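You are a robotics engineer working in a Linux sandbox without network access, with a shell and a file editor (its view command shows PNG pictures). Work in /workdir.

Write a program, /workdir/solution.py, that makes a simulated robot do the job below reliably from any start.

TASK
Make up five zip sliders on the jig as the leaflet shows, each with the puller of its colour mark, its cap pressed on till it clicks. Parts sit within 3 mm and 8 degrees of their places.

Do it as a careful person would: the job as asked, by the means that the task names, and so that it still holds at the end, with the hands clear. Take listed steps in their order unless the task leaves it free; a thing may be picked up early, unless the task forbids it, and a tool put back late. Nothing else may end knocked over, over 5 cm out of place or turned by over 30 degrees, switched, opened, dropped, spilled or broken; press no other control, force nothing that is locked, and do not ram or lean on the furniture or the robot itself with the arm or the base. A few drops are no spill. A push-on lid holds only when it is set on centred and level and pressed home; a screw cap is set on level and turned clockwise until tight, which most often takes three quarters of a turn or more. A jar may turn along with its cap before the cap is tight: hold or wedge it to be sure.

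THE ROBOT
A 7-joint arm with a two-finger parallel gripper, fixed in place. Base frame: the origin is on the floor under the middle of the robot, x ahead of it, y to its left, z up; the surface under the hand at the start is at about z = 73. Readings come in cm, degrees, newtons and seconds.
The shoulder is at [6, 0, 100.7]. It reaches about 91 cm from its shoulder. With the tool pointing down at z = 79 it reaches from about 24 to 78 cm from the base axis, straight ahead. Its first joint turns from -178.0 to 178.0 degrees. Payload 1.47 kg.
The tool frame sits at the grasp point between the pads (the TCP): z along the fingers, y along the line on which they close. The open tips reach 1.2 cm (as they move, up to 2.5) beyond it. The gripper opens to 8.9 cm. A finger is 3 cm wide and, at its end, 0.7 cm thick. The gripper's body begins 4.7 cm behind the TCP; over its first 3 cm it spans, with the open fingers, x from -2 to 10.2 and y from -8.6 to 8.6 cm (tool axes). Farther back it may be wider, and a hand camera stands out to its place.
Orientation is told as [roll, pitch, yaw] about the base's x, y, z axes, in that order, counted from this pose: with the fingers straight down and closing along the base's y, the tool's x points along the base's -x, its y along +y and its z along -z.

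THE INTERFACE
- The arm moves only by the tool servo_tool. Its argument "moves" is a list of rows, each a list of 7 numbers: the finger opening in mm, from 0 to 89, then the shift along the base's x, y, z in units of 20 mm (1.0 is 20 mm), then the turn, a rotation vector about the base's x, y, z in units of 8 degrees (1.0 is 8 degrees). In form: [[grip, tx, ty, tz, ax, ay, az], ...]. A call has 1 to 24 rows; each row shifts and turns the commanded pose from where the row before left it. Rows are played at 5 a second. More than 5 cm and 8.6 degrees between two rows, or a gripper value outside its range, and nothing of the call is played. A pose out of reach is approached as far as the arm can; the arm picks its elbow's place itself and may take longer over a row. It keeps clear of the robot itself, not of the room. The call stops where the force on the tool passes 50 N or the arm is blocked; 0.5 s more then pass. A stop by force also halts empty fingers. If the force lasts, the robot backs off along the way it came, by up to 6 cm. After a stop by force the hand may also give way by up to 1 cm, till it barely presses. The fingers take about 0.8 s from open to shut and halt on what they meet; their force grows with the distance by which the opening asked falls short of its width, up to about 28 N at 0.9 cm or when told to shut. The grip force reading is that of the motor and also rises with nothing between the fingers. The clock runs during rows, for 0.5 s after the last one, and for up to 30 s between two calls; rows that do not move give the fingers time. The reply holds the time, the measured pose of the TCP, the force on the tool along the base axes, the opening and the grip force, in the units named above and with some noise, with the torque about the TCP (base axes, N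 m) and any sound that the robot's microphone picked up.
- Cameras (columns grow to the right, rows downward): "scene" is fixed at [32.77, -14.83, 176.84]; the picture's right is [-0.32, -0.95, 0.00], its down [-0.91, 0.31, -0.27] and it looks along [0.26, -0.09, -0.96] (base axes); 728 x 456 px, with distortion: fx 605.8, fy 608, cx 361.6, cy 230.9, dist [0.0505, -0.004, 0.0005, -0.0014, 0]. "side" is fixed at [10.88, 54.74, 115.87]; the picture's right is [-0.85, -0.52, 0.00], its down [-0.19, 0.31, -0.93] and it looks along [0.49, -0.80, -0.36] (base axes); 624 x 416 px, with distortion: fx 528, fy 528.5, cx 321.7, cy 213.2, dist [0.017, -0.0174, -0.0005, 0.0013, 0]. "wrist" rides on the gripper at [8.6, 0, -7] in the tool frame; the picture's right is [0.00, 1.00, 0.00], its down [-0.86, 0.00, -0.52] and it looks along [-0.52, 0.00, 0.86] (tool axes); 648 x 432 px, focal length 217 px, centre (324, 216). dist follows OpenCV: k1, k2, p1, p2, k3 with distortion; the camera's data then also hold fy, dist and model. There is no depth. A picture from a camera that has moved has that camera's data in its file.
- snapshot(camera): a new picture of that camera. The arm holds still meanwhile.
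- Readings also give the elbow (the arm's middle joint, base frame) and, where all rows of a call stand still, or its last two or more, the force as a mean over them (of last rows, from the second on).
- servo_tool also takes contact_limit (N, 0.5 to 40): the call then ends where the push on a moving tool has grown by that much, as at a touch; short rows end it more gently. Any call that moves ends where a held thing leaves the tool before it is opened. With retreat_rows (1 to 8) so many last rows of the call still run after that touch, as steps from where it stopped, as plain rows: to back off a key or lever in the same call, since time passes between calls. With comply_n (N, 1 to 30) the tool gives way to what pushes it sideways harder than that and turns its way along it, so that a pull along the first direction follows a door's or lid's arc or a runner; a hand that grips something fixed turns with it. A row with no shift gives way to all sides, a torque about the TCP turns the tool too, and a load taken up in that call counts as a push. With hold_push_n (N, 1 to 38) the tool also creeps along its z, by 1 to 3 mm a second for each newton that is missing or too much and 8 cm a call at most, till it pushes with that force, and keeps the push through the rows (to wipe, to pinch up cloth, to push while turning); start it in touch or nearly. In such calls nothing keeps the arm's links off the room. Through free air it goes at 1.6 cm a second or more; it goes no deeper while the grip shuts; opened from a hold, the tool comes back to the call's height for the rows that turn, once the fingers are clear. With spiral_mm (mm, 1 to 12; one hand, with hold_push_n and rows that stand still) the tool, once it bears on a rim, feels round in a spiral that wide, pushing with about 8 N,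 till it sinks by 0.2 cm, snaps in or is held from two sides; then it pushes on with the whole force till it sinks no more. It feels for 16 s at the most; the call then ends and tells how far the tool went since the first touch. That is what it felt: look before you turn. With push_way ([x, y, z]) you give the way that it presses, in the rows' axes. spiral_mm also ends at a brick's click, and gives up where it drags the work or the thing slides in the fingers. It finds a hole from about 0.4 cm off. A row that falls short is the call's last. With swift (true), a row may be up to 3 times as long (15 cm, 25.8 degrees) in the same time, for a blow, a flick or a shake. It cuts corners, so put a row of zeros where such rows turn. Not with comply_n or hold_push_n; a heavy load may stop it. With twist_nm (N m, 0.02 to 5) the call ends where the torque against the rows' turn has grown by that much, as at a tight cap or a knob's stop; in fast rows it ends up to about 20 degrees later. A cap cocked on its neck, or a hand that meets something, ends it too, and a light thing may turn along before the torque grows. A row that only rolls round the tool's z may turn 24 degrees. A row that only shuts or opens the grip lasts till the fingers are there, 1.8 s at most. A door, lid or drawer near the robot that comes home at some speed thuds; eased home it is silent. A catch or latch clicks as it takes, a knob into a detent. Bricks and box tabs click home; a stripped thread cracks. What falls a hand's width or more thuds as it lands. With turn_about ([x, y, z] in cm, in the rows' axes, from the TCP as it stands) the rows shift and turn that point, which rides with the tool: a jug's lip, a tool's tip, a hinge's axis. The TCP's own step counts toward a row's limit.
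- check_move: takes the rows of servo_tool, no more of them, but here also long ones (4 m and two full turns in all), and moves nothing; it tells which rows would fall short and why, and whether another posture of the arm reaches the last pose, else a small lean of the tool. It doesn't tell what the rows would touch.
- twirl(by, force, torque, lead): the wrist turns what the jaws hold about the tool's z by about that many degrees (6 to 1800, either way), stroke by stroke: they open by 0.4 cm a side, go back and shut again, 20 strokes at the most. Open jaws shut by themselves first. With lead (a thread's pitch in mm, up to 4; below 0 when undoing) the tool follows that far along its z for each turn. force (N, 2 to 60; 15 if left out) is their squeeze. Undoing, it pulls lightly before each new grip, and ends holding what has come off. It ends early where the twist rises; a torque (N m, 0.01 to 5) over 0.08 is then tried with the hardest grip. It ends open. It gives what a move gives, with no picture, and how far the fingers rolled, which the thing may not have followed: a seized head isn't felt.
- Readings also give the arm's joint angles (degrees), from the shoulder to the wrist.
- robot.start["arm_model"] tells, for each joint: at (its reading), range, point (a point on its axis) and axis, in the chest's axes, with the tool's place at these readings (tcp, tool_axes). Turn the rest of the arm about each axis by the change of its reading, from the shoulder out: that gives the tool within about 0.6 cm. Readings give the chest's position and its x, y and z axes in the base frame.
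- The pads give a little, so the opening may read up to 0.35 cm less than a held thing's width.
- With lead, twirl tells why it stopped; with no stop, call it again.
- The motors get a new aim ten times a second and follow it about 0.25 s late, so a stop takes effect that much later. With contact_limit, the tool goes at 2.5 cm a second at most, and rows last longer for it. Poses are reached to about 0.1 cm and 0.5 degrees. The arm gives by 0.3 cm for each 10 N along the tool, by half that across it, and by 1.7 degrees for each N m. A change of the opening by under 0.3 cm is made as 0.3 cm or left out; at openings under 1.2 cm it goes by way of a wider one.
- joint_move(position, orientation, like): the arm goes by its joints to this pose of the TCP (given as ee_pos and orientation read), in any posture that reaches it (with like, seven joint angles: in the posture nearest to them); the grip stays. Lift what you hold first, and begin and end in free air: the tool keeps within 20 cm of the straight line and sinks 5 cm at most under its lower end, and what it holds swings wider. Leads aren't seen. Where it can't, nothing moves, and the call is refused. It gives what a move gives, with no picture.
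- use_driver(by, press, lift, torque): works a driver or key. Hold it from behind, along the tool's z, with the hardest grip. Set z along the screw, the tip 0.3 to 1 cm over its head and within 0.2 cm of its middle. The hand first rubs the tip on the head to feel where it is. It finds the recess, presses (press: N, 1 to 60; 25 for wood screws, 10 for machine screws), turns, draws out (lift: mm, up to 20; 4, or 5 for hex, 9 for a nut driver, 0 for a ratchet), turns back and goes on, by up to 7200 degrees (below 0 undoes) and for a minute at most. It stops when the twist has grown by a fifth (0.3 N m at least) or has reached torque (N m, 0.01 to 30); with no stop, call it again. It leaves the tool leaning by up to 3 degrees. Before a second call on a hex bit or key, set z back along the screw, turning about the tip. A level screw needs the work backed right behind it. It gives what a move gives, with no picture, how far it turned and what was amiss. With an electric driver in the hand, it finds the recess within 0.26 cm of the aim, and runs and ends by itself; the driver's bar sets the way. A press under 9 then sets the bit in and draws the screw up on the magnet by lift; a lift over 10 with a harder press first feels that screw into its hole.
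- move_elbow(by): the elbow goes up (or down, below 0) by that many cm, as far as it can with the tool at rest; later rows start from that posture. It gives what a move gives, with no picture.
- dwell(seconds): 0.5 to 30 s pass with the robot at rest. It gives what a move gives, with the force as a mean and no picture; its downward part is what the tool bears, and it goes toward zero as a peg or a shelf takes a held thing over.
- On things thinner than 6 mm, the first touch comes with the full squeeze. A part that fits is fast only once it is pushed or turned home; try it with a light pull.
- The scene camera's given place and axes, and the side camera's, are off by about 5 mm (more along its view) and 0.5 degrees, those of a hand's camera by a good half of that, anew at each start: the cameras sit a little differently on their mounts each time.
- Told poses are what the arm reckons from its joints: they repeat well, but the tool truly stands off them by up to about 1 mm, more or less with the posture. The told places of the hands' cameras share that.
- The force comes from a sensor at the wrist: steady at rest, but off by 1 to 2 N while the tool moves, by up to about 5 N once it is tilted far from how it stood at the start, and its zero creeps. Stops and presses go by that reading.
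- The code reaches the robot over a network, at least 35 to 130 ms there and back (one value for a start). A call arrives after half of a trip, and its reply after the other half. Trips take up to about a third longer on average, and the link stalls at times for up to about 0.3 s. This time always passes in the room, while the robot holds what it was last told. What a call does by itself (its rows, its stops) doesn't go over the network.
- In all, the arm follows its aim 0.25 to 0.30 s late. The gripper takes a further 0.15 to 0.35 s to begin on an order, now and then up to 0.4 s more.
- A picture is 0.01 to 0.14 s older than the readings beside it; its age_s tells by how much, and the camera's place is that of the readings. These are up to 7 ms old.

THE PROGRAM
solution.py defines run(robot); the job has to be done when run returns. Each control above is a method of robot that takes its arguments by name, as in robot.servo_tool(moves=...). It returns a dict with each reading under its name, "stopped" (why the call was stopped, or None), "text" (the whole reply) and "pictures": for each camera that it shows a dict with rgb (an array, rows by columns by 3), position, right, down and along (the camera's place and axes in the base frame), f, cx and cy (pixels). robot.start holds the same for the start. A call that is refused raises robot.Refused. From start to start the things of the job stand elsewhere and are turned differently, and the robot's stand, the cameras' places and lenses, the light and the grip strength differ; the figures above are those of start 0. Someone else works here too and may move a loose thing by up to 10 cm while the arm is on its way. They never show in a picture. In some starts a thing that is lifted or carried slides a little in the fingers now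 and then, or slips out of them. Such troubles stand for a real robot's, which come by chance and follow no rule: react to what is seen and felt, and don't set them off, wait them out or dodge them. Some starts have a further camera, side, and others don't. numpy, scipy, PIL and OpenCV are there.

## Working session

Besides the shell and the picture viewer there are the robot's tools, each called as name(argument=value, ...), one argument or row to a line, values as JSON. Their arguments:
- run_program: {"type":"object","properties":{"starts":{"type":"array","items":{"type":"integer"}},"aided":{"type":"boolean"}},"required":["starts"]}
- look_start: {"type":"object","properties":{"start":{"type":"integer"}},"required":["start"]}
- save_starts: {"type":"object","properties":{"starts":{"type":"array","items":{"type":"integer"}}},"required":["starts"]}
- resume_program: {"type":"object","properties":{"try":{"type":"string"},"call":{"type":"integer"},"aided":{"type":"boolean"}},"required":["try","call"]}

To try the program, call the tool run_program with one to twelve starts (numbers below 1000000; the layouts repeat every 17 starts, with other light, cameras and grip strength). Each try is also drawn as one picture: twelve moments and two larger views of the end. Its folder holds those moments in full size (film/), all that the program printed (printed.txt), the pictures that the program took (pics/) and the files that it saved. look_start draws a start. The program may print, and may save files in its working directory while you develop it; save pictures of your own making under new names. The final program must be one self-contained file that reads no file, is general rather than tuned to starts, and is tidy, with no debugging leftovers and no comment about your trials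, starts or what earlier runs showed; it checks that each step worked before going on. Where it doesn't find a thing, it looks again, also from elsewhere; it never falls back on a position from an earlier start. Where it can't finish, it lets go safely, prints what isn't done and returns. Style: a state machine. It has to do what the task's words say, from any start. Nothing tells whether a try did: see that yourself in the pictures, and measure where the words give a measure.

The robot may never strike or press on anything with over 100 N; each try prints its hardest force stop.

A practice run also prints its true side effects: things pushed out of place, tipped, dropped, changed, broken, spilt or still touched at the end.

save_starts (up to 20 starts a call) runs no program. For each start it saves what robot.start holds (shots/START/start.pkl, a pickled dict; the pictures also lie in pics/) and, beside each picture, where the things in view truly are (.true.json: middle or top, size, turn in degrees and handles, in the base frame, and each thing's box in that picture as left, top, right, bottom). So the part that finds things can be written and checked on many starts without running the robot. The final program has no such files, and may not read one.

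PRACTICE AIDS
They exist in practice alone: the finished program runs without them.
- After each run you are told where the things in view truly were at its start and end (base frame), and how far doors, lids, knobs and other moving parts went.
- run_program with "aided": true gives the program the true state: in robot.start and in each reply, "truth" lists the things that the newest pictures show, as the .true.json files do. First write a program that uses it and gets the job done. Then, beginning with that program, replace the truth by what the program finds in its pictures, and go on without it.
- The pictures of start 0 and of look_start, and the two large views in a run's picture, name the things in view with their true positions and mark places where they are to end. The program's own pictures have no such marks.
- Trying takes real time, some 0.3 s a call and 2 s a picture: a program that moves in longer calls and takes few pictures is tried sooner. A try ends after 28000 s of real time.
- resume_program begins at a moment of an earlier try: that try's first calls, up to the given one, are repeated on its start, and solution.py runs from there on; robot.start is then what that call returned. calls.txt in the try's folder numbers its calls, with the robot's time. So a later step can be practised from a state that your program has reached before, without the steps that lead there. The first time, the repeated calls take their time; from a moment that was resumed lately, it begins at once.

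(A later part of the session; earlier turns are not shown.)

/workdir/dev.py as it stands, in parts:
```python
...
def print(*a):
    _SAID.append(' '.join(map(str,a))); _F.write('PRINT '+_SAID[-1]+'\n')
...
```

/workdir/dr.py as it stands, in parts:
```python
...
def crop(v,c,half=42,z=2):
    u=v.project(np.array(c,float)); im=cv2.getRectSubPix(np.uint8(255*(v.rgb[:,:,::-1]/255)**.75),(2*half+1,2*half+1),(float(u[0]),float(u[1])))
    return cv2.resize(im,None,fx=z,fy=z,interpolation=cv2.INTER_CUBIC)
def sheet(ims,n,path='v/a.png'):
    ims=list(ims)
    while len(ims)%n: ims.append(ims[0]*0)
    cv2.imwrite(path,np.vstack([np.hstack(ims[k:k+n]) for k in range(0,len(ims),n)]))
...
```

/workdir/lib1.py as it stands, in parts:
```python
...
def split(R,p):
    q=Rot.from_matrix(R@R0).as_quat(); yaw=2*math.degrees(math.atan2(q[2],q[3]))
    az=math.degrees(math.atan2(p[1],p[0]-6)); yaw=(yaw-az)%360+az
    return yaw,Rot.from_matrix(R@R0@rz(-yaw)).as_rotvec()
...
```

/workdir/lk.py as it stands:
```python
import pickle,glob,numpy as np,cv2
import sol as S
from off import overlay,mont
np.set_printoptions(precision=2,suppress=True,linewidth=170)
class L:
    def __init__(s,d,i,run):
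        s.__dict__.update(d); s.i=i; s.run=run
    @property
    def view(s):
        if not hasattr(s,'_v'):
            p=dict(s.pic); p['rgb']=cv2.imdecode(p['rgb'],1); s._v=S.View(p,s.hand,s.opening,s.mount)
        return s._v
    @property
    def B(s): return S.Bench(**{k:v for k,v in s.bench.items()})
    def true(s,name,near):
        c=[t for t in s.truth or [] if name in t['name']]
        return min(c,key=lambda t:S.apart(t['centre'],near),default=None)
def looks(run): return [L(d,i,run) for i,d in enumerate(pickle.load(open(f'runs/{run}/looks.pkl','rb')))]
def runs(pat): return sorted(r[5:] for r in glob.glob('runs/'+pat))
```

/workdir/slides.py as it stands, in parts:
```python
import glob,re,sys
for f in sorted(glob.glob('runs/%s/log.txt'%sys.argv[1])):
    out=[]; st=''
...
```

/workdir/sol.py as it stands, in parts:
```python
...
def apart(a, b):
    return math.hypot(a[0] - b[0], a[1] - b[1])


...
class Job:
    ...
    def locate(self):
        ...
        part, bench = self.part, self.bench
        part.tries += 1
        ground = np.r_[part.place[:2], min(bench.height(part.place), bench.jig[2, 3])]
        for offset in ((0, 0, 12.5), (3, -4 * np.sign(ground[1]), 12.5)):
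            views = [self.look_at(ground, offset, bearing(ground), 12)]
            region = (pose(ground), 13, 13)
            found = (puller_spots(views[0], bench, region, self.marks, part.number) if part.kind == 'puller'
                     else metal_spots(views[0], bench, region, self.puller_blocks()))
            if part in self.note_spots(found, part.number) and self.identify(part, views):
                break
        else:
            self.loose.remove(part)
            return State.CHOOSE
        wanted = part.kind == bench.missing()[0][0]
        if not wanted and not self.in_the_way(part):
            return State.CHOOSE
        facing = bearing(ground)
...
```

run_program(
  starts=[17,18,24,28,29,32],
  aided=true,
)

```text
start 17: the program ran to its end; ended at 1450 s after 961 calls; force stops 0; side effects: none; picture: runs/019_start17/film.png
truly, at the start (base frame, cm): zip slider middle [65.1, 3.3, 74.8], turned -85.0 degrees; red enamel puller middle [52.7, -48.9, 74.8], turned -87.0 degrees; zip slider middle [48.0, 15.5, 74.6], turned -29.0 degrees; yellow enamel puller middle [63.7, -43.5, 74.8], turned -91.0 degrees; zip slider middle [69.7, 14.7, 74.8], turned 62.0 degrees; green enamel puller middle [52.7, -54.9, 74.8], turned -88.0 degrees; zip slider middle [49.6, -27.2, 74.8], turned 101.0 degrees; blue enamel puller middle [52.7, -43.0, 74.8], turned -90.0 degrees; zip slider middle [57.7, 12.1, 74.8], turned 120.0 degrees; orange enamel puller middle [63.7, -50.4, 74.8], turned -88.0 degrees; slider cap middle [72.4, -8.2, 74.3], turned -156.0 degrees; slider cap middle [69.6, 0.1, 74.3], turned -112.0 degrees; slider cap middle [57.3, 0.0, 74.3], turned 38.0 degrees; slider cap middle [74.3, -22.0, 73.4], turned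 64.0 degrees; slider cap middle [49.9, -6.9, 74.3], turned 97.0 degrees; slider jig middle [59.3, -22.5, 74.8], turned -90.0 degrees
truly, at the end (base frame, cm): zip slider middle [59.1, -28.2, 75.6], turned -89.0 degrees; red enamel puller middle [61.5, -11.3, 75.9], turned -89.0 degrees; zip slider middle [59.1, -33.8, 75.6], turned -90.0 degrees; yellow enamel puller middle [61.4, -16.9, 75.9], turned -89.0 degrees; zip slider middle [59.1, -22.6, 75.6], turned -90.0 degrees; green enamel puller middle [61.6, -22.5, 75.9], turned -90.0 degrees; zip slider middle [59.1, -17.0, 75.6], turned -90.0 degrees; blue enamel puller middle [61.5, -28.1, 75.9], turned -90.0 degrees; zip slider middle [59.1, -11.4, 75.6], turned -90.0 degrees; orange enamel puller middle [61.5, -33.7, 75.9], turned -90.0 degrees; slider cap middle [59.2, -33.8, 76.6], turned 91.0 degrees; slider cap middle [59.2, -28.2, 76.6], turned 91.0 degrees; slider cap middle [59.2, -22.6, 76.6], turned 90.0 degrees; slider cap middle [59.2, -11.4, 76.6], turned -90.0 degrees; slider cap middle [59.2, -17.0, 76.6], turned 90.0 degrees; slider jig middle [59.4, -22.5, 74.8], turned -90.0 degrees
t=1450 pics=177 said=10 |  || All five zip sliders are made up.

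start 18: the program ran to its end; ended at 1239 s after 853 calls; force stops 0; side effects: none; picture: runs/019_start18/film.png
truly, at the start (base frame, cm): zip slider middle [62.3, 34.1, 74.8], turned -44.0 degrees; red enamel puller middle [57.7, -23.9, 74.8], turned -87.0 degrees; zip slider middle [65.2, 40.7, 74.5], turned -176.0 degrees; yellow enamel puller middle [68.7, -18.5, 74.8], turned -91.0 degrees; zip slider middle [51.4, 9.4, 74.6], turned -108.0 degrees; green enamel puller middle [57.7, -29.9, 74.8], turned -88.0 degrees; zip slider middle [56.3, 24.3, 74.8], turned -66.0 degrees; blue enamel puller middle [57.7, -18.0, 74.8], turned -90.0 degrees; zip slider middle [54.2, 37.2, 74.8], turned 72.0 degrees; orange enamel puller middle [68.7, -25.4, 74.8], turned -88.0 degrees; slider cap middle [67.5, 19.8, 74.3], turned -24.0 degrees; slider cap middle [71.4, 39.7, 74.3], turned 144.0 degrees; slider cap middle [55.0, 30.5, 74.3], turned 135.0 degrees; slider cap middle [77.1, 19.4, 74.3], turned 172.0 degrees; slider cap middle [70.5, 26.1, 74.3], turned -37.0 degrees; slider jig middle [64.3, 2.5, 74.8], turned -90.0 degrees
truly, at the end (base frame, cm): zip slider middle [64.1, 8.2, 75.6], turned -91.0 degrees; red enamel puller middle [66.4, 13.8, 75.9], turned -90.0 degrees; zip slider middle [64.1, -8.7, 75.6], turned -90.0 degrees; yellow enamel puller middle [66.5, 8.2, 75.9], turned -90.0 degrees; zip slider middle [64.1, -3.1, 75.6], turned -90.0 degrees; green enamel puller middle [66.5, 2.6, 75.9], turned -90.0 degrees; zip slider middle [64.1, 13.7, 75.6], turned -89.0 degrees; blue enamel puller middle [66.5, -3.1, 75.9], turned -90.0 degrees; zip slider middle [64.1, 2.6, 75.6], turned -91.0 degrees; orange enamel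 puller middle [66.5, -8.8, 75.9], turned -90.0 degrees; slider cap middle [64.2, 13.7, 76.6], turned -90.0 degrees; slider cap middle [64.2, -8.7, 76.6], turned 90.0 degrees; slider cap middle [64.2, -3.1, 76.6], turned 90.0 degrees; slider cap middle [64.2, 2.6, 76.6], turned -91.0 degrees; slider cap middle [64.2, 8.2, 76.6], turned 89.0 degrees; slider jig middle [64.4, 2.5, 74.8], turned -90.0 degrees
t=1238 pics=157 said=9 | PICK_UP: the fingers did not shut on the cap || All five zip sliders are made up.

start 24: the program ran to its end; ended at 1420 s after 968 calls; force stops 0; side effects: none; picture: runs/019_start24/film.png
truly, at the start (base frame, cm): zip slider middle [48.1, -30.1, 74.8], turned 158.0 degrees; red enamel puller middle [52.7, -48.9, 74.8], turned -87.0 degrees; zip slider middle [69.8, 13.4, 74.8], turned -64.0 degrees; yellow enamel puller middle [63.7, -43.5, 74.8], turned -91.0 degrees; zip slider middle [62.2, 5.0, 74.8], turned 40.0 degrees; green enamel puller middle [52.7, -54.9, 74.8], turned -88.0 degrees; zip slider middle [46.2, 8.7, 74.5], turned -175.0 degrees; blue enamel puller middle [52.7, -43.0, 74.8], turned -90.0 degrees; zip slider middle [49.7, 16.3, 73.9], turned -87.0 degrees; orange enamel puller middle [63.7, -50.4, 74.8], turned -88.0 degrees; slider cap middle [74.3, -12.1, 73.4], turned -101.0 degrees; slider cap middle [71.4, 7.1, 74.3], turned -11.0 degrees; slider cap middle [50.6, -20.3, 74.3], turned 18.0 degrees; slider cap middle [69.0, -24.1, 74.3], turned 118.0 degrees; slider cap middle [57.1, 6.3, 74.3], turned -97.0 degrees
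truly, at the end (base frame, cm): zip slider middle [59.1, -33.8, 75.6], turned -90.0 degrees; red enamel puller middle [61.5, -11.3, 75.9], turned -89.0 degrees; zip slider middle [59.1, -28.2, 75.6], turned -90.0 degrees; yellow enamel puller middle [61.6, -16.9, 75.9], turned -90.0 degrees; zip slider middle [59.1, -17.0, 75.6], turned -90.0 degrees; green enamel puller middle [61.4, -22.6, 75.9], turned -90.0 degrees; zip slider middle [59.1, -11.4, 75.6], turned -90.0 degrees; blue enamel puller middle [61.5, -28.2, 75.9], turned -90.0 degrees; zip slider middle [59.1, -22.6, 75.6], turned -88.0 degrees; orange enamel puller middle [61.6, -33.8, 75.9], turned -90.0 degrees; slider cap middle [59.2, -28.2, 76.6], turned 90.0 degrees; slider cap middle [59.2, -33.8, 76.6], turned -90.0 degrees; slider cap middle [59.2, -11.4, 76.6], turned 90.0 degrees; slider cap middle [59.2, -22.6, 76.6], turned -89.0 degrees; slider cap middle [59.2, -17.0, 76.6], turned -90.0 degrees; slider jig middle [59.4, -22.5, 74.8], turned -90.0 degrees
t=1420 pics=202 said=16 | LOCATE: a cap was not seen well | LOCATE: a cap was not seen well | PICK_UP: the fingers did not shut on the cap | LOCATE: a cap was not seen well | LOCATE: there is no room to take a cap || All five zip sliders are made up.

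start 28: the program ran to its end; ended at 1223 s after 835 calls; force stops 0; side effects: none; picture: runs/019_start28/film.png
truly, at the start (base frame, cm): zip slider middle [70.9, 9.5, 74.8], turned 101.0 degrees; red enamel puller middle [52.7, -38.9, 74.8], turned -87.0 degrees; zip slider middle [74.1, 17.6, 74.3], turned -12.0 degrees; yellow enamel puller middle [63.7, -33.5, 74.8], turned -91.0 degrees; zip slider middle [45.9, 21.4, 74.4], turned -37.0 degrees; green enamel puller middle [52.7, -44.9, 74.8], turned -88.0 degrees; zip slider middle [46.4, -9.8, 74.6], turned 118.0 degrees; blue enamel puller middle [52.7, -33.0, 74.8], turned -90.0 degrees; zip slider middle [59.8, 12.2, 74.8], turned 172.0 degrees; orange enamel puller middle [63.7, -40.4, 74.8], turned -88.0 degrees; slider cap middle [72.2, -7.6, 74.3], turned -96.0 degrees; slider cap middle [61.6, 22.2, 74.3], turned -147.0 degrees; slider cap middle [53.3, 5.1, 74.3], turned 12.0 degrees; slider cap middle [71.0, -2.0, 74.3], turned -151.0 degrees; slider cap middle [67.1, 14.7, 74.3], turned -104.0 degrees; slider jig middle [59.3, -12.5, 74.8], turned -90.0 degrees
truly, at the end (base frame, cm): zip slider middle [59.1, -6.9, 75.6], turned -90.0 degrees; red enamel puller middle [61.5, -1.4, 75.9], turned -90.0 degrees; zip slider middle [59.1, -23.7, 75.6], turned -90.0 degrees; yellow enamel puller middle [61.5, -7.0, 75.9], turned -90.0 degrees; zip slider middle [59.1, -18.1, 75.6], turned -90.0 degrees; green enamel puller middle [61.5, -12.5, 75.9], turned -89.0 degrees; zip slider middle [59.1, -12.5, 75.6], turned -90.0 degrees; blue enamel puller middle [61.5, -18.1, 75.9], turned -89.0 degrees; zip slider middle [59.1, -1.2, 75.6], turned -91.0 degrees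; orange enamel puller middle [61.5, -23.8, 75.9], turned -90.0 degrees; slider cap middle [59.2, -12.5, 76.6], turned 89.0 degrees; slider cap middle [59.2, -23.7, 76.6], turned -90.0 degrees; slider cap middle [59.2, -18.1, 76.6], turned 90.0 degrees; slider cap middle [59.2, -6.9, 76.6], turned -90.0 degrees; slider cap middle [59.2, -1.2, 76.6], turned -91.0 degrees; slider jig middle [59.4, -12.5, 74.8], turned -90.0 degrees
t=1223 pics=159 said=10 | PICK_UP: the fingers did not shut on the slider || All five zip sliders are made up.

start 29: the program ran to its end; ended at 1192 s after 795 calls; force stops 0; side effects: none; picture: runs/019_start29/film.png
truly, at the start (base frame, cm): zip slider middle [53.8, -13.1, 74.8], turned -74.0 degrees; red enamel puller middle [57.7, -38.9, 74.8], turned -87.0 degrees; zip slider middle [52.4, 26.5, 74.3], turned 124.0 degrees; yellow enamel puller middle [68.7, -33.5, 74.8], turned -91.0 degrees; zip slider middle [66.9, 26.1, 74.4], turned 54.0 degrees; green enamel puller middle [57.7, -44.9, 74.8], turned -88.0 degrees; zip slider middle [75.3, 22.4, 74.8], turned -149.0 degrees; blue enamel puller middle [57.7, -33.0, 74.8], turned -90.0 degrees; zip slider middle [53.9, 5.3, 74.8], turned 79.0 degrees; orange enamel puller middle [68.7, -40.4, 74.8], turned -88.0 degrees; slider cap middle [74.1, -10.3, 74.3], turned 132.0 degrees; slider cap middle [61.8, 11.5, 74.3], turned -42.0 degrees; slider cap middle [60.3, 20.5, 74.3], turned -116.0 degrees; slider cap middle [74.3, -16.6, 74.3], turned -161.0 degrees; slider cap middle [66.1, 17.0, 74.3], turned 28.0 degrees; slider jig middle [64.3, -12.5, 74.8], turned -90.0 degrees
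truly, at the end (base frame, cm): zip slider middle [64.1, -6.9, 75.6], turned -90.0 degrees; red enamel puller middle [66.5, -1.1, 75.9], turned -89.0 degrees; zip slider middle [64.1, -23.8, 75.6], turned -90.0 degrees; yellow enamel puller middle [66.6, -6.9, 75.9], turned -89.0 degrees; zip slider middle [64.1, -12.5, 75.6], turned -90.0 degrees; green enamel puller middle [66.5, -12.5, 75.9], turned -90.0 degrees; zip slider middle [64.1, -18.1, 75.6], turned -90.0 degrees; blue enamel puller middle [66.5, -18.1, 75.9], turned -90.0 degrees; zip slider middle [64.1, -1.3, 75.6], turned -90.0 degrees; orange enamel puller middle [66.5, -23.7, 75.9], turned -90.0 degrees; slider cap middle [64.2, -12.5, 76.6], turned 90.0 degrees; slider cap middle [64.2, -6.9, 76.6], turned -91.0 degrees; slider cap middle [64.2, -23.8, 76.6], turned -90.0 degrees; slider cap middle [64.2, -18.1, 76.6], turned -92.0 degrees; slider cap middle [64.2, -1.3, 76.6], turned 89.0 degrees; slider jig middle [64.4, -12.5, 74.8], turned -90.0 degrees
t=1192 pics=147 said=10 |  || All five zip sliders are made up.

start 32: the program ran to its end; ended at 2058 s after 871 calls; force stops 0; side effects: none; picture: runs/019_start32/film.png
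truly, at the start (base frame, cm): zip slider middle [52.2, -1.5, 74.8], turned 60.0 degrees; red enamel puller middle [57.7, -28.9, 74.8], turned -87.0 degrees; zip slider middle [51.4, 35.6, 74.4], turned 138.0 degrees; yellow enamel puller middle [68.7, -23.5, 74.8], turned -91.0 degrees; zip slider middle [68.5, 20.4, 74.8], turned 2.0 degrees; green enamel puller middle [57.7, -34.9, 74.8], turned -88.0 degrees; zip slider middle [51.5, 18.3, 74.6], turned 121.0 degrees; blue enamel puller middle [57.7, -23.0, 74.8], turned -90.0 degrees; zip slider middle [62.3, 27.6, 74.8], turned -168.0 degrees; orange enamel puller middle [68.7, -30.4, 74.8], turned -88.0 degrees; slider cap middle [75.2, 13.1, 74.3], turned -93.0 degrees; slider cap middle [73.9, 19.9, 74.3], turned 76.0 degrees; slider cap middle [52.4, 12.1, 74.3], turned -34.0 degrees; slider cap middle [73.7, -10.1, 74.3], turned 136.0 degrees; slider cap middle [67.6, 36.9, 73.4], turned -76.0 degrees
truly, at the end (base frame, cm): zip slider middle [64.0, 3.2, 75.6], turned -90.0 degrees; red enamel puller middle [62.5, -11.0, 74.9], turned -94.0 degrees; zip slider middle [64.0, -13.7, 75.6], turned -90.0 degrees; yellow enamel puller middle [66.4, 3.1, 75.9], turned -90.0 degrees; zip slider middle [64.0, -8.1, 75.6], turned -90.0 degrees; green enamel puller middle [66.4, -2.4, 75.9], turned -90.0 degrees; zip slider middle [64.0, 8.7, 75.6], turned -90.0 degrees; blue enamel puller middle [66.4, -8.2, 75.9], turned -91.0 degrees; zip slider middle [64.0, -2.4, 75.6], turned -90.0 degrees; orange enamel puller middle [66.4, -13.6, 75.9], turned -90.0 degrees; slider cap middle [75.2, 13.1, 74.3], turned -93.0 degrees; slider cap middle [73.9, 19.9, 74.3], turned 76.0 degrees; slider cap middle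 [52.4, 12.1, 74.3], turned -34.0 degrees; slider cap middle [73.7, -10.1, 74.3], turned 136.0 degrees; slider cap middle [67.6, 36.9, 73.4], turned -76.0 degrees; slider jig middle [64.3, -2.5, 74.8], turned -90.0 degrees
t=2058 pics=248 said=40 | LOCATE: there is no room to take a puller | LOCATE: there is no room to take a puller | LOCATE: there is no room to take a puller | LOCATE: there is no room to take a puller | LOCATE: there is no room to take a puller || Not done: no puller on station 1; no cap on station 1; no cap on station 2; no cap on station 3; no cap on station 4; no cap on station 5
```

```bash
cd /workdir; cat > sb.py <<'EOF'
# pictures of the looks before each setback (other than slips)
from ev import *
import re
ims=[]; most=int(sys.argv[2]) if len(sys.argv)>2 else 6
for r in lk.runs(sys.argv[1]):
    L=lk.looks(r); last=None; cnt=0; seen=set(); plan=''
    for line in open('runs/%s/log.txt'%r):
        if line.startswith('   LOOK'): last=int(line.split()[1])
        if line.startswith('  PLAN') or line.startswith('  identify'): plan=line.strip()[:150]
        if line.startswith('PRINT') and 'slipped' not in line and 'All five' not in line and 'Not done' not in line:
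            l=L[last]; c=l.part[1]; key=(line,tuple((c/1.5).round()))
            if key in seen or cnt>=most: continue
            seen.add(key); cnt+=1
            t=min(l.truth or [{'centre':c,'name':'?','tilt':0}],key=lambda t:S.apart(t['centre'],c))
            print(len(ims)//2,r,last,line.strip()[6:],'|',plan,'| TRUE',t['name'],t['centre'],t.get('yaw'),t['tilt'])
            for x in (L[max(last-2,0)],l):
                im=crop(x.view,c,55,2); cv2.putText(im,'%d'%(len(ims)//2),(2,14),0,.5,(0,255,255)); ims.append(im)
if ims: sheet(ims[:36],6)
EOF
OMP_NUM_THREADS=1 timeout 500 python sb.py '019*'; cat runs/019*/log.txt | grep "^  PLAN" | awk '{print $2,$4,($6>50?"odd":""),$10,$12,$14}' | sort | uniq -c
```

```text
0 019_start18 107 PICK_UP: the fingers did not shut on the cap | PLAN cap flat True tilt 0 match 0.86 -> SET_DOWN roll False width 2.4 open 3.7 facing -8 lean 8 at [77.15 19.46 76.7 ] | TRUE slider cap [77.1, 19.4, 74.3] 172.0 0
1 019_start24 145 LOCATE: a cap was not seen well | identify (True, 'cap', [58.9, -22.41, 76.59], ((0.51), (0.7))) | TRUE slider cap [59.1, -20.7, 75.8] 177.0 41
2 019_start24 155 PICK_UP: the fingers did not shut on the cap | PLAN cap flat True tilt 0 match 0.60 -> SET_DOWN roll True width 2.4 open 3.7 facing -13 lean 4 at [ 59.95 -22.71  78.79] | TRUE slider cap [59.1, -20.7, 75.8] 177.0 41
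3 019_start24 163 LOCATE: there is no room to take a cap | identify (True, 'cap', [59.27, -21.12, 76.07], ((0.75), (0.7))) | TRUE slider cap [59.4, -20.9, 75.9] 155.0 46
4 019_start28 63 PICK_UP: the fingers did not shut on the slider | PLAN slider flat False tilt 21 match 0.77 -> SET_DOWN roll False width 2.5 open 3.7 facing 53 lean 17 at [45.15 21.35 76.18] | TRUE zip slider [45.8, 21.4, 74.4] -37.0 21
5 019_start32 94 LOCATE: there is no room to take a puller | identify (True, 'puller', [62.44, -11.13, 74.92], ((0.74), (9.2))) | TRUE red enamel puller [62.5, -11.0, 74.9] -94.0 0
6 019_start32 156 LOCATE: a cap was not seen well | identify (False, 'cap', [58.3, -10.99, 74.37], ((0.49), (1.3))) | TRUE red enamel puller [62.5, -11.0, 74.9] -94.0 0
      1 cap False  SET_DOWN False 1.0
      1 cap False  SET_DOWN False 2.4
      1 cap False odd SET_DOWN False 2.4
     36 cap True  REGRIP False 1.0
      4 cap True  SET_DOWN False 1.0
      3 cap True  SET_DOWN False 2.4
      9 cap True  SET_DOWN True 2.4
      2 cap True odd SET_DOWN False 1.0
      1 cap True odd SET_DOWN True 1.0
      5 cap True odd SET_DOWN True 2.4
      1 puller False  SET_DOWN False 1.6
      1 puller False  SET_DOWN False 5.3
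     44 puller True  LAY_ON False 1.6
      7 puller True  SET_DOWN False 1.6
      7 puller True  SET_DOWN False 5.3
      4 slider False  SET_DOWN False 0.5
      6 slider False  SET_DOWN False 2.5
      3 slider False  SET_DOWN False 3.2
      1 slider False odd SET_DOWN False 3.2
      4 slider False odd SET_DOWN True 3.2
     43 slider True  REGRIP False 0.5
      3 slider True  SET_DOWN False 0.5
      1 slider True  SET_DOWN False 3.2
```

View /workdir/v/a.png

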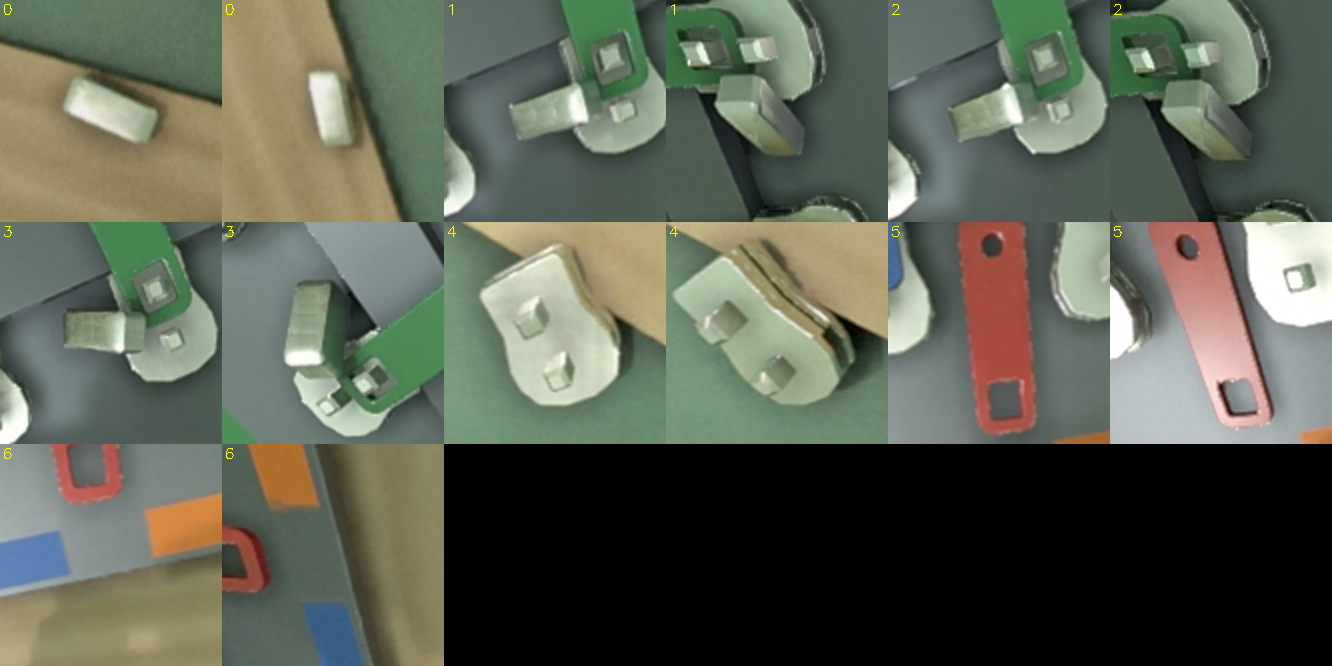

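```bash
cd /workdir; for s in 18 28; do grep -B9 -m1 "SETBACK the fingers did not shut" runs/019_start$s/log.txt | cut -c1-190;  grep -v "^   " runs/019_start$s/log.txt | grep -A9 -m1 "SETBACK the fingers did not shut" | cut -c1-190; done; grep -v "^   " runs/019_start24/log.txt | grep -A16 "no room to take a cap" | tail -22 | cut -c1-170
```

```text
   LOOK 107
  identify (True, 'cap', [77.09, 19.47, 74.39], ((0.86), (4.0)))
  PLAN cap flat True tilt 0 match 0.86 -> SET_DOWN roll False width 2.4 open 3.7 facing -8 lean 8 at [77.15 19.46 76.7 ]
PICK_UP t=806 n=2 part=('cap', [77.09, 19.47, 74.39], 1)
   t 812.7 p [76.81, 19.61, 78.98] o [0.1, 7.9, 171.9] F [0.4, -0.7, 0.2] op 3.66 0.1   J [17, 63, -1, 52, -3, 58, 26] 
   t 813.7 p [76.82, 19.61, 78.99] o [0.1, 8.0, 171.9] F [0.3, -0.7, 0.2] op 3.66 0.1   J [17, 63, -1, 52, -3, 58, 26] 
   t 814.7 p [76.79, 19.51, 78.91] o [0.1, 8.0, 171.9] F [-0.1, -0.3, 0.1] op 3.66 0.1   J [17, 62, -1, 52, -3, 58, 26] 
   t 817.7 p [77.18, 19.55, 76.7] o [0.1, 7.9, 172.0] F [-0.1, -0.1, 0.0] op 3.66 0.1   J [17, 66, -1, 50, -3, 58, 26] 
   t 819.3 p [77.18, 19.54, 76.71] o [0.1, 8.0, 171.9] F [-0.3, 0.0, 0.1] op 0.00 22.2   J [17, 66, -1, 50, -3, 57, 26] 
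  SETBACK the fingers did not shut on the cap
  SETBACK the fingers did not shut on the cap
PRINT PICK_UP: the fingers did not shut on the cap
RECOVER t=819 n=2 part=('cap', [77.09, 19.47, 74.39], 1)
CHOOSE t=822 n=2 part=('cap', [77.09, 19.47, 74.39], 1)
LOCATE t=822 n=2 part=('cap', [77.09, 19.47, 74.39], 1)
CHOOSE t=826 n=2 part=('cap', [77.09, 19.47, 74.39], 2)
LOCATE t=826 n=2 part=('cap', [72.53, 22.62, 74.84], 0)
  identify (True, 'cap', [72.48, 22.62, 74.39], ((0.93), (4.1)))
  identify (True, 'cap', [72.45, 22.73, 74.39], ((0.85), (4.0)))
  PLAN cap flat True tilt 0 match 0.85 -> REGRIP roll False width 1.0 open 2.2 facing 99 lean 0 at [72.45 22.73 76.6 ]
  identify (True, 'slider', [45.99, 21.41, 74.06], ((0.77), (5.9)))
  identify (False, 'cap', [44.34, 22.71, 73.95], None)
  PLAN slider flat False tilt 21 match 0.77 -> SET_DOWN roll False width 2.5 open 3.7 facing 53 lean 17 at [45.15 21.35 76.18]
PICK_UP t=446 n=3 part=('slider', [45.99, 21.41, 74.06], 1)
   t 451.4 p [43.08, 14.09, 79.41] o [-0.2, 0.1, -151.4] F [0.5, 0.2, 0.1] op 8.90 0.1   J [7, 5, 14, 144, -2, 31, -6] 
   t 453.5 p [44.72, 21.76, 79.42] o [16.6, -0.1, -126.8] F [0.3, 0.2, 0.3] op 3.71 0.0   J [19, 11, 14, 137, -37, 32, 11] 
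   t 454.5 p [44.65, 21.7, 78.26] o [16.6, -0.1, -126.8] F [0.3, 0.1, 0.2] op 3.71 0.0   J [20, 13, 13, 137, -39, 30, 13] 
   t 457.3 p [45.24, 21.42, 76.2] o [16.6, -0.1, -126.9] F [0.4, 0.3, 0.3] op 3.71 0.1   J [20, 17, 11, 136, -43, 28, 16] 
   t 458.9 p [45.24, 21.43, 76.21] o [16.6, -0.1, -126.9] F [0.3, 0.3, 0.3] op 0.00 20.4   J [20, 17, 11, 136, -43, 28, 16] 
  SETBACK the fingers did not shut on the slider
  SETBACK the fingers did not shut on the slider
PRINT PICK_UP: the fingers did not shut on the slider
RECOVER t=459 n=3 part=('slider', [45.99, 21.41, 74.06], 1)
CHOOSE t=461 n=3 part=('slider', [45.99, 21.41, 74.06], 1)
LOCATE t=461 n=3 part=('slider', [45.99, 21.41, 74.06], 1)
CHOOSE t=466 n=3 part=('slider', [45.99, 21.41, 74.06], 2)
LOCATE t=466 n=3 part=('slider', [43.49, 30.55, 73.95], 0)
  identify (True, 'slider', [43.53, 30.72, 73.55], ((0.84), (8.4)))
  identify (True, 'slider', [43.54, 30.72, 73.55], ((0.77), (7.8)))
  PLAN slider flat True tilt 0 match 0.77 -> REGRIP roll False width 0.5 open 1.7 facing 89 lean 0 at [43.55 30.76 76.63]
  SETBACK there is no room to take a cap
PRINT LOCATE: there is no room to take a cap
RECOVER t=1100 n=2 part=('cap', [59.27, -21.12, 76.07], 4)
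CHOOSE t=1131 n=2 part=('cap', [59.27, -21.12, 76.07], 4)
LOCATE t=1131 n=2 part=('cap', [53.05, -28.74, 74.84], 0)
CHOOSE t=1136 n=2 part=('cap', [53.05, -28.74, 74.84], 1)
LOCATE t=1136 n=2 part=('cap', [53.67, -19.77, 75.64], 0)
CHOOSE t=1140 n=2 part=('cap', [53.67, -19.77, 75.64], 1)
LOCATE t=1140 n=2 part=('cap', [53.76, -14.06, 75.64], 0)
CHOOSE t=1144 n=2 part=('cap', [53.76, -14.06, 75.64], 1)
LOCATE t=1144 n=2 part=('cap', [58.83, -22.44, 76.59], 2)
CHOOSE t=1148 n=2 part=('cap', [58.83, -22.44, 76.59], 3)
LOCATE t=1148 n=2 part=('cap', [59.27, -21.12, 76.07], 4)
  identify (True, 'cap', [59.13, -21.0, 75.19], ((0.86), (1.9)))
  identify (True, 'cap', [59.25, -21.1, 76.01], ((0.78), (1.0)))
  PLAN cap flat False tilt 38 match 0.78 -> SET_DOWN roll False width 1.0 open 2.5 facing -134 lean 35 at [ 58.89 -20.2   78.3 ]
PICK_UP t=1160 n=2 part=('cap', [59.25, -21.1, 76.01], 5)
  take cap offset [-0.7  -0.    2.79]
```

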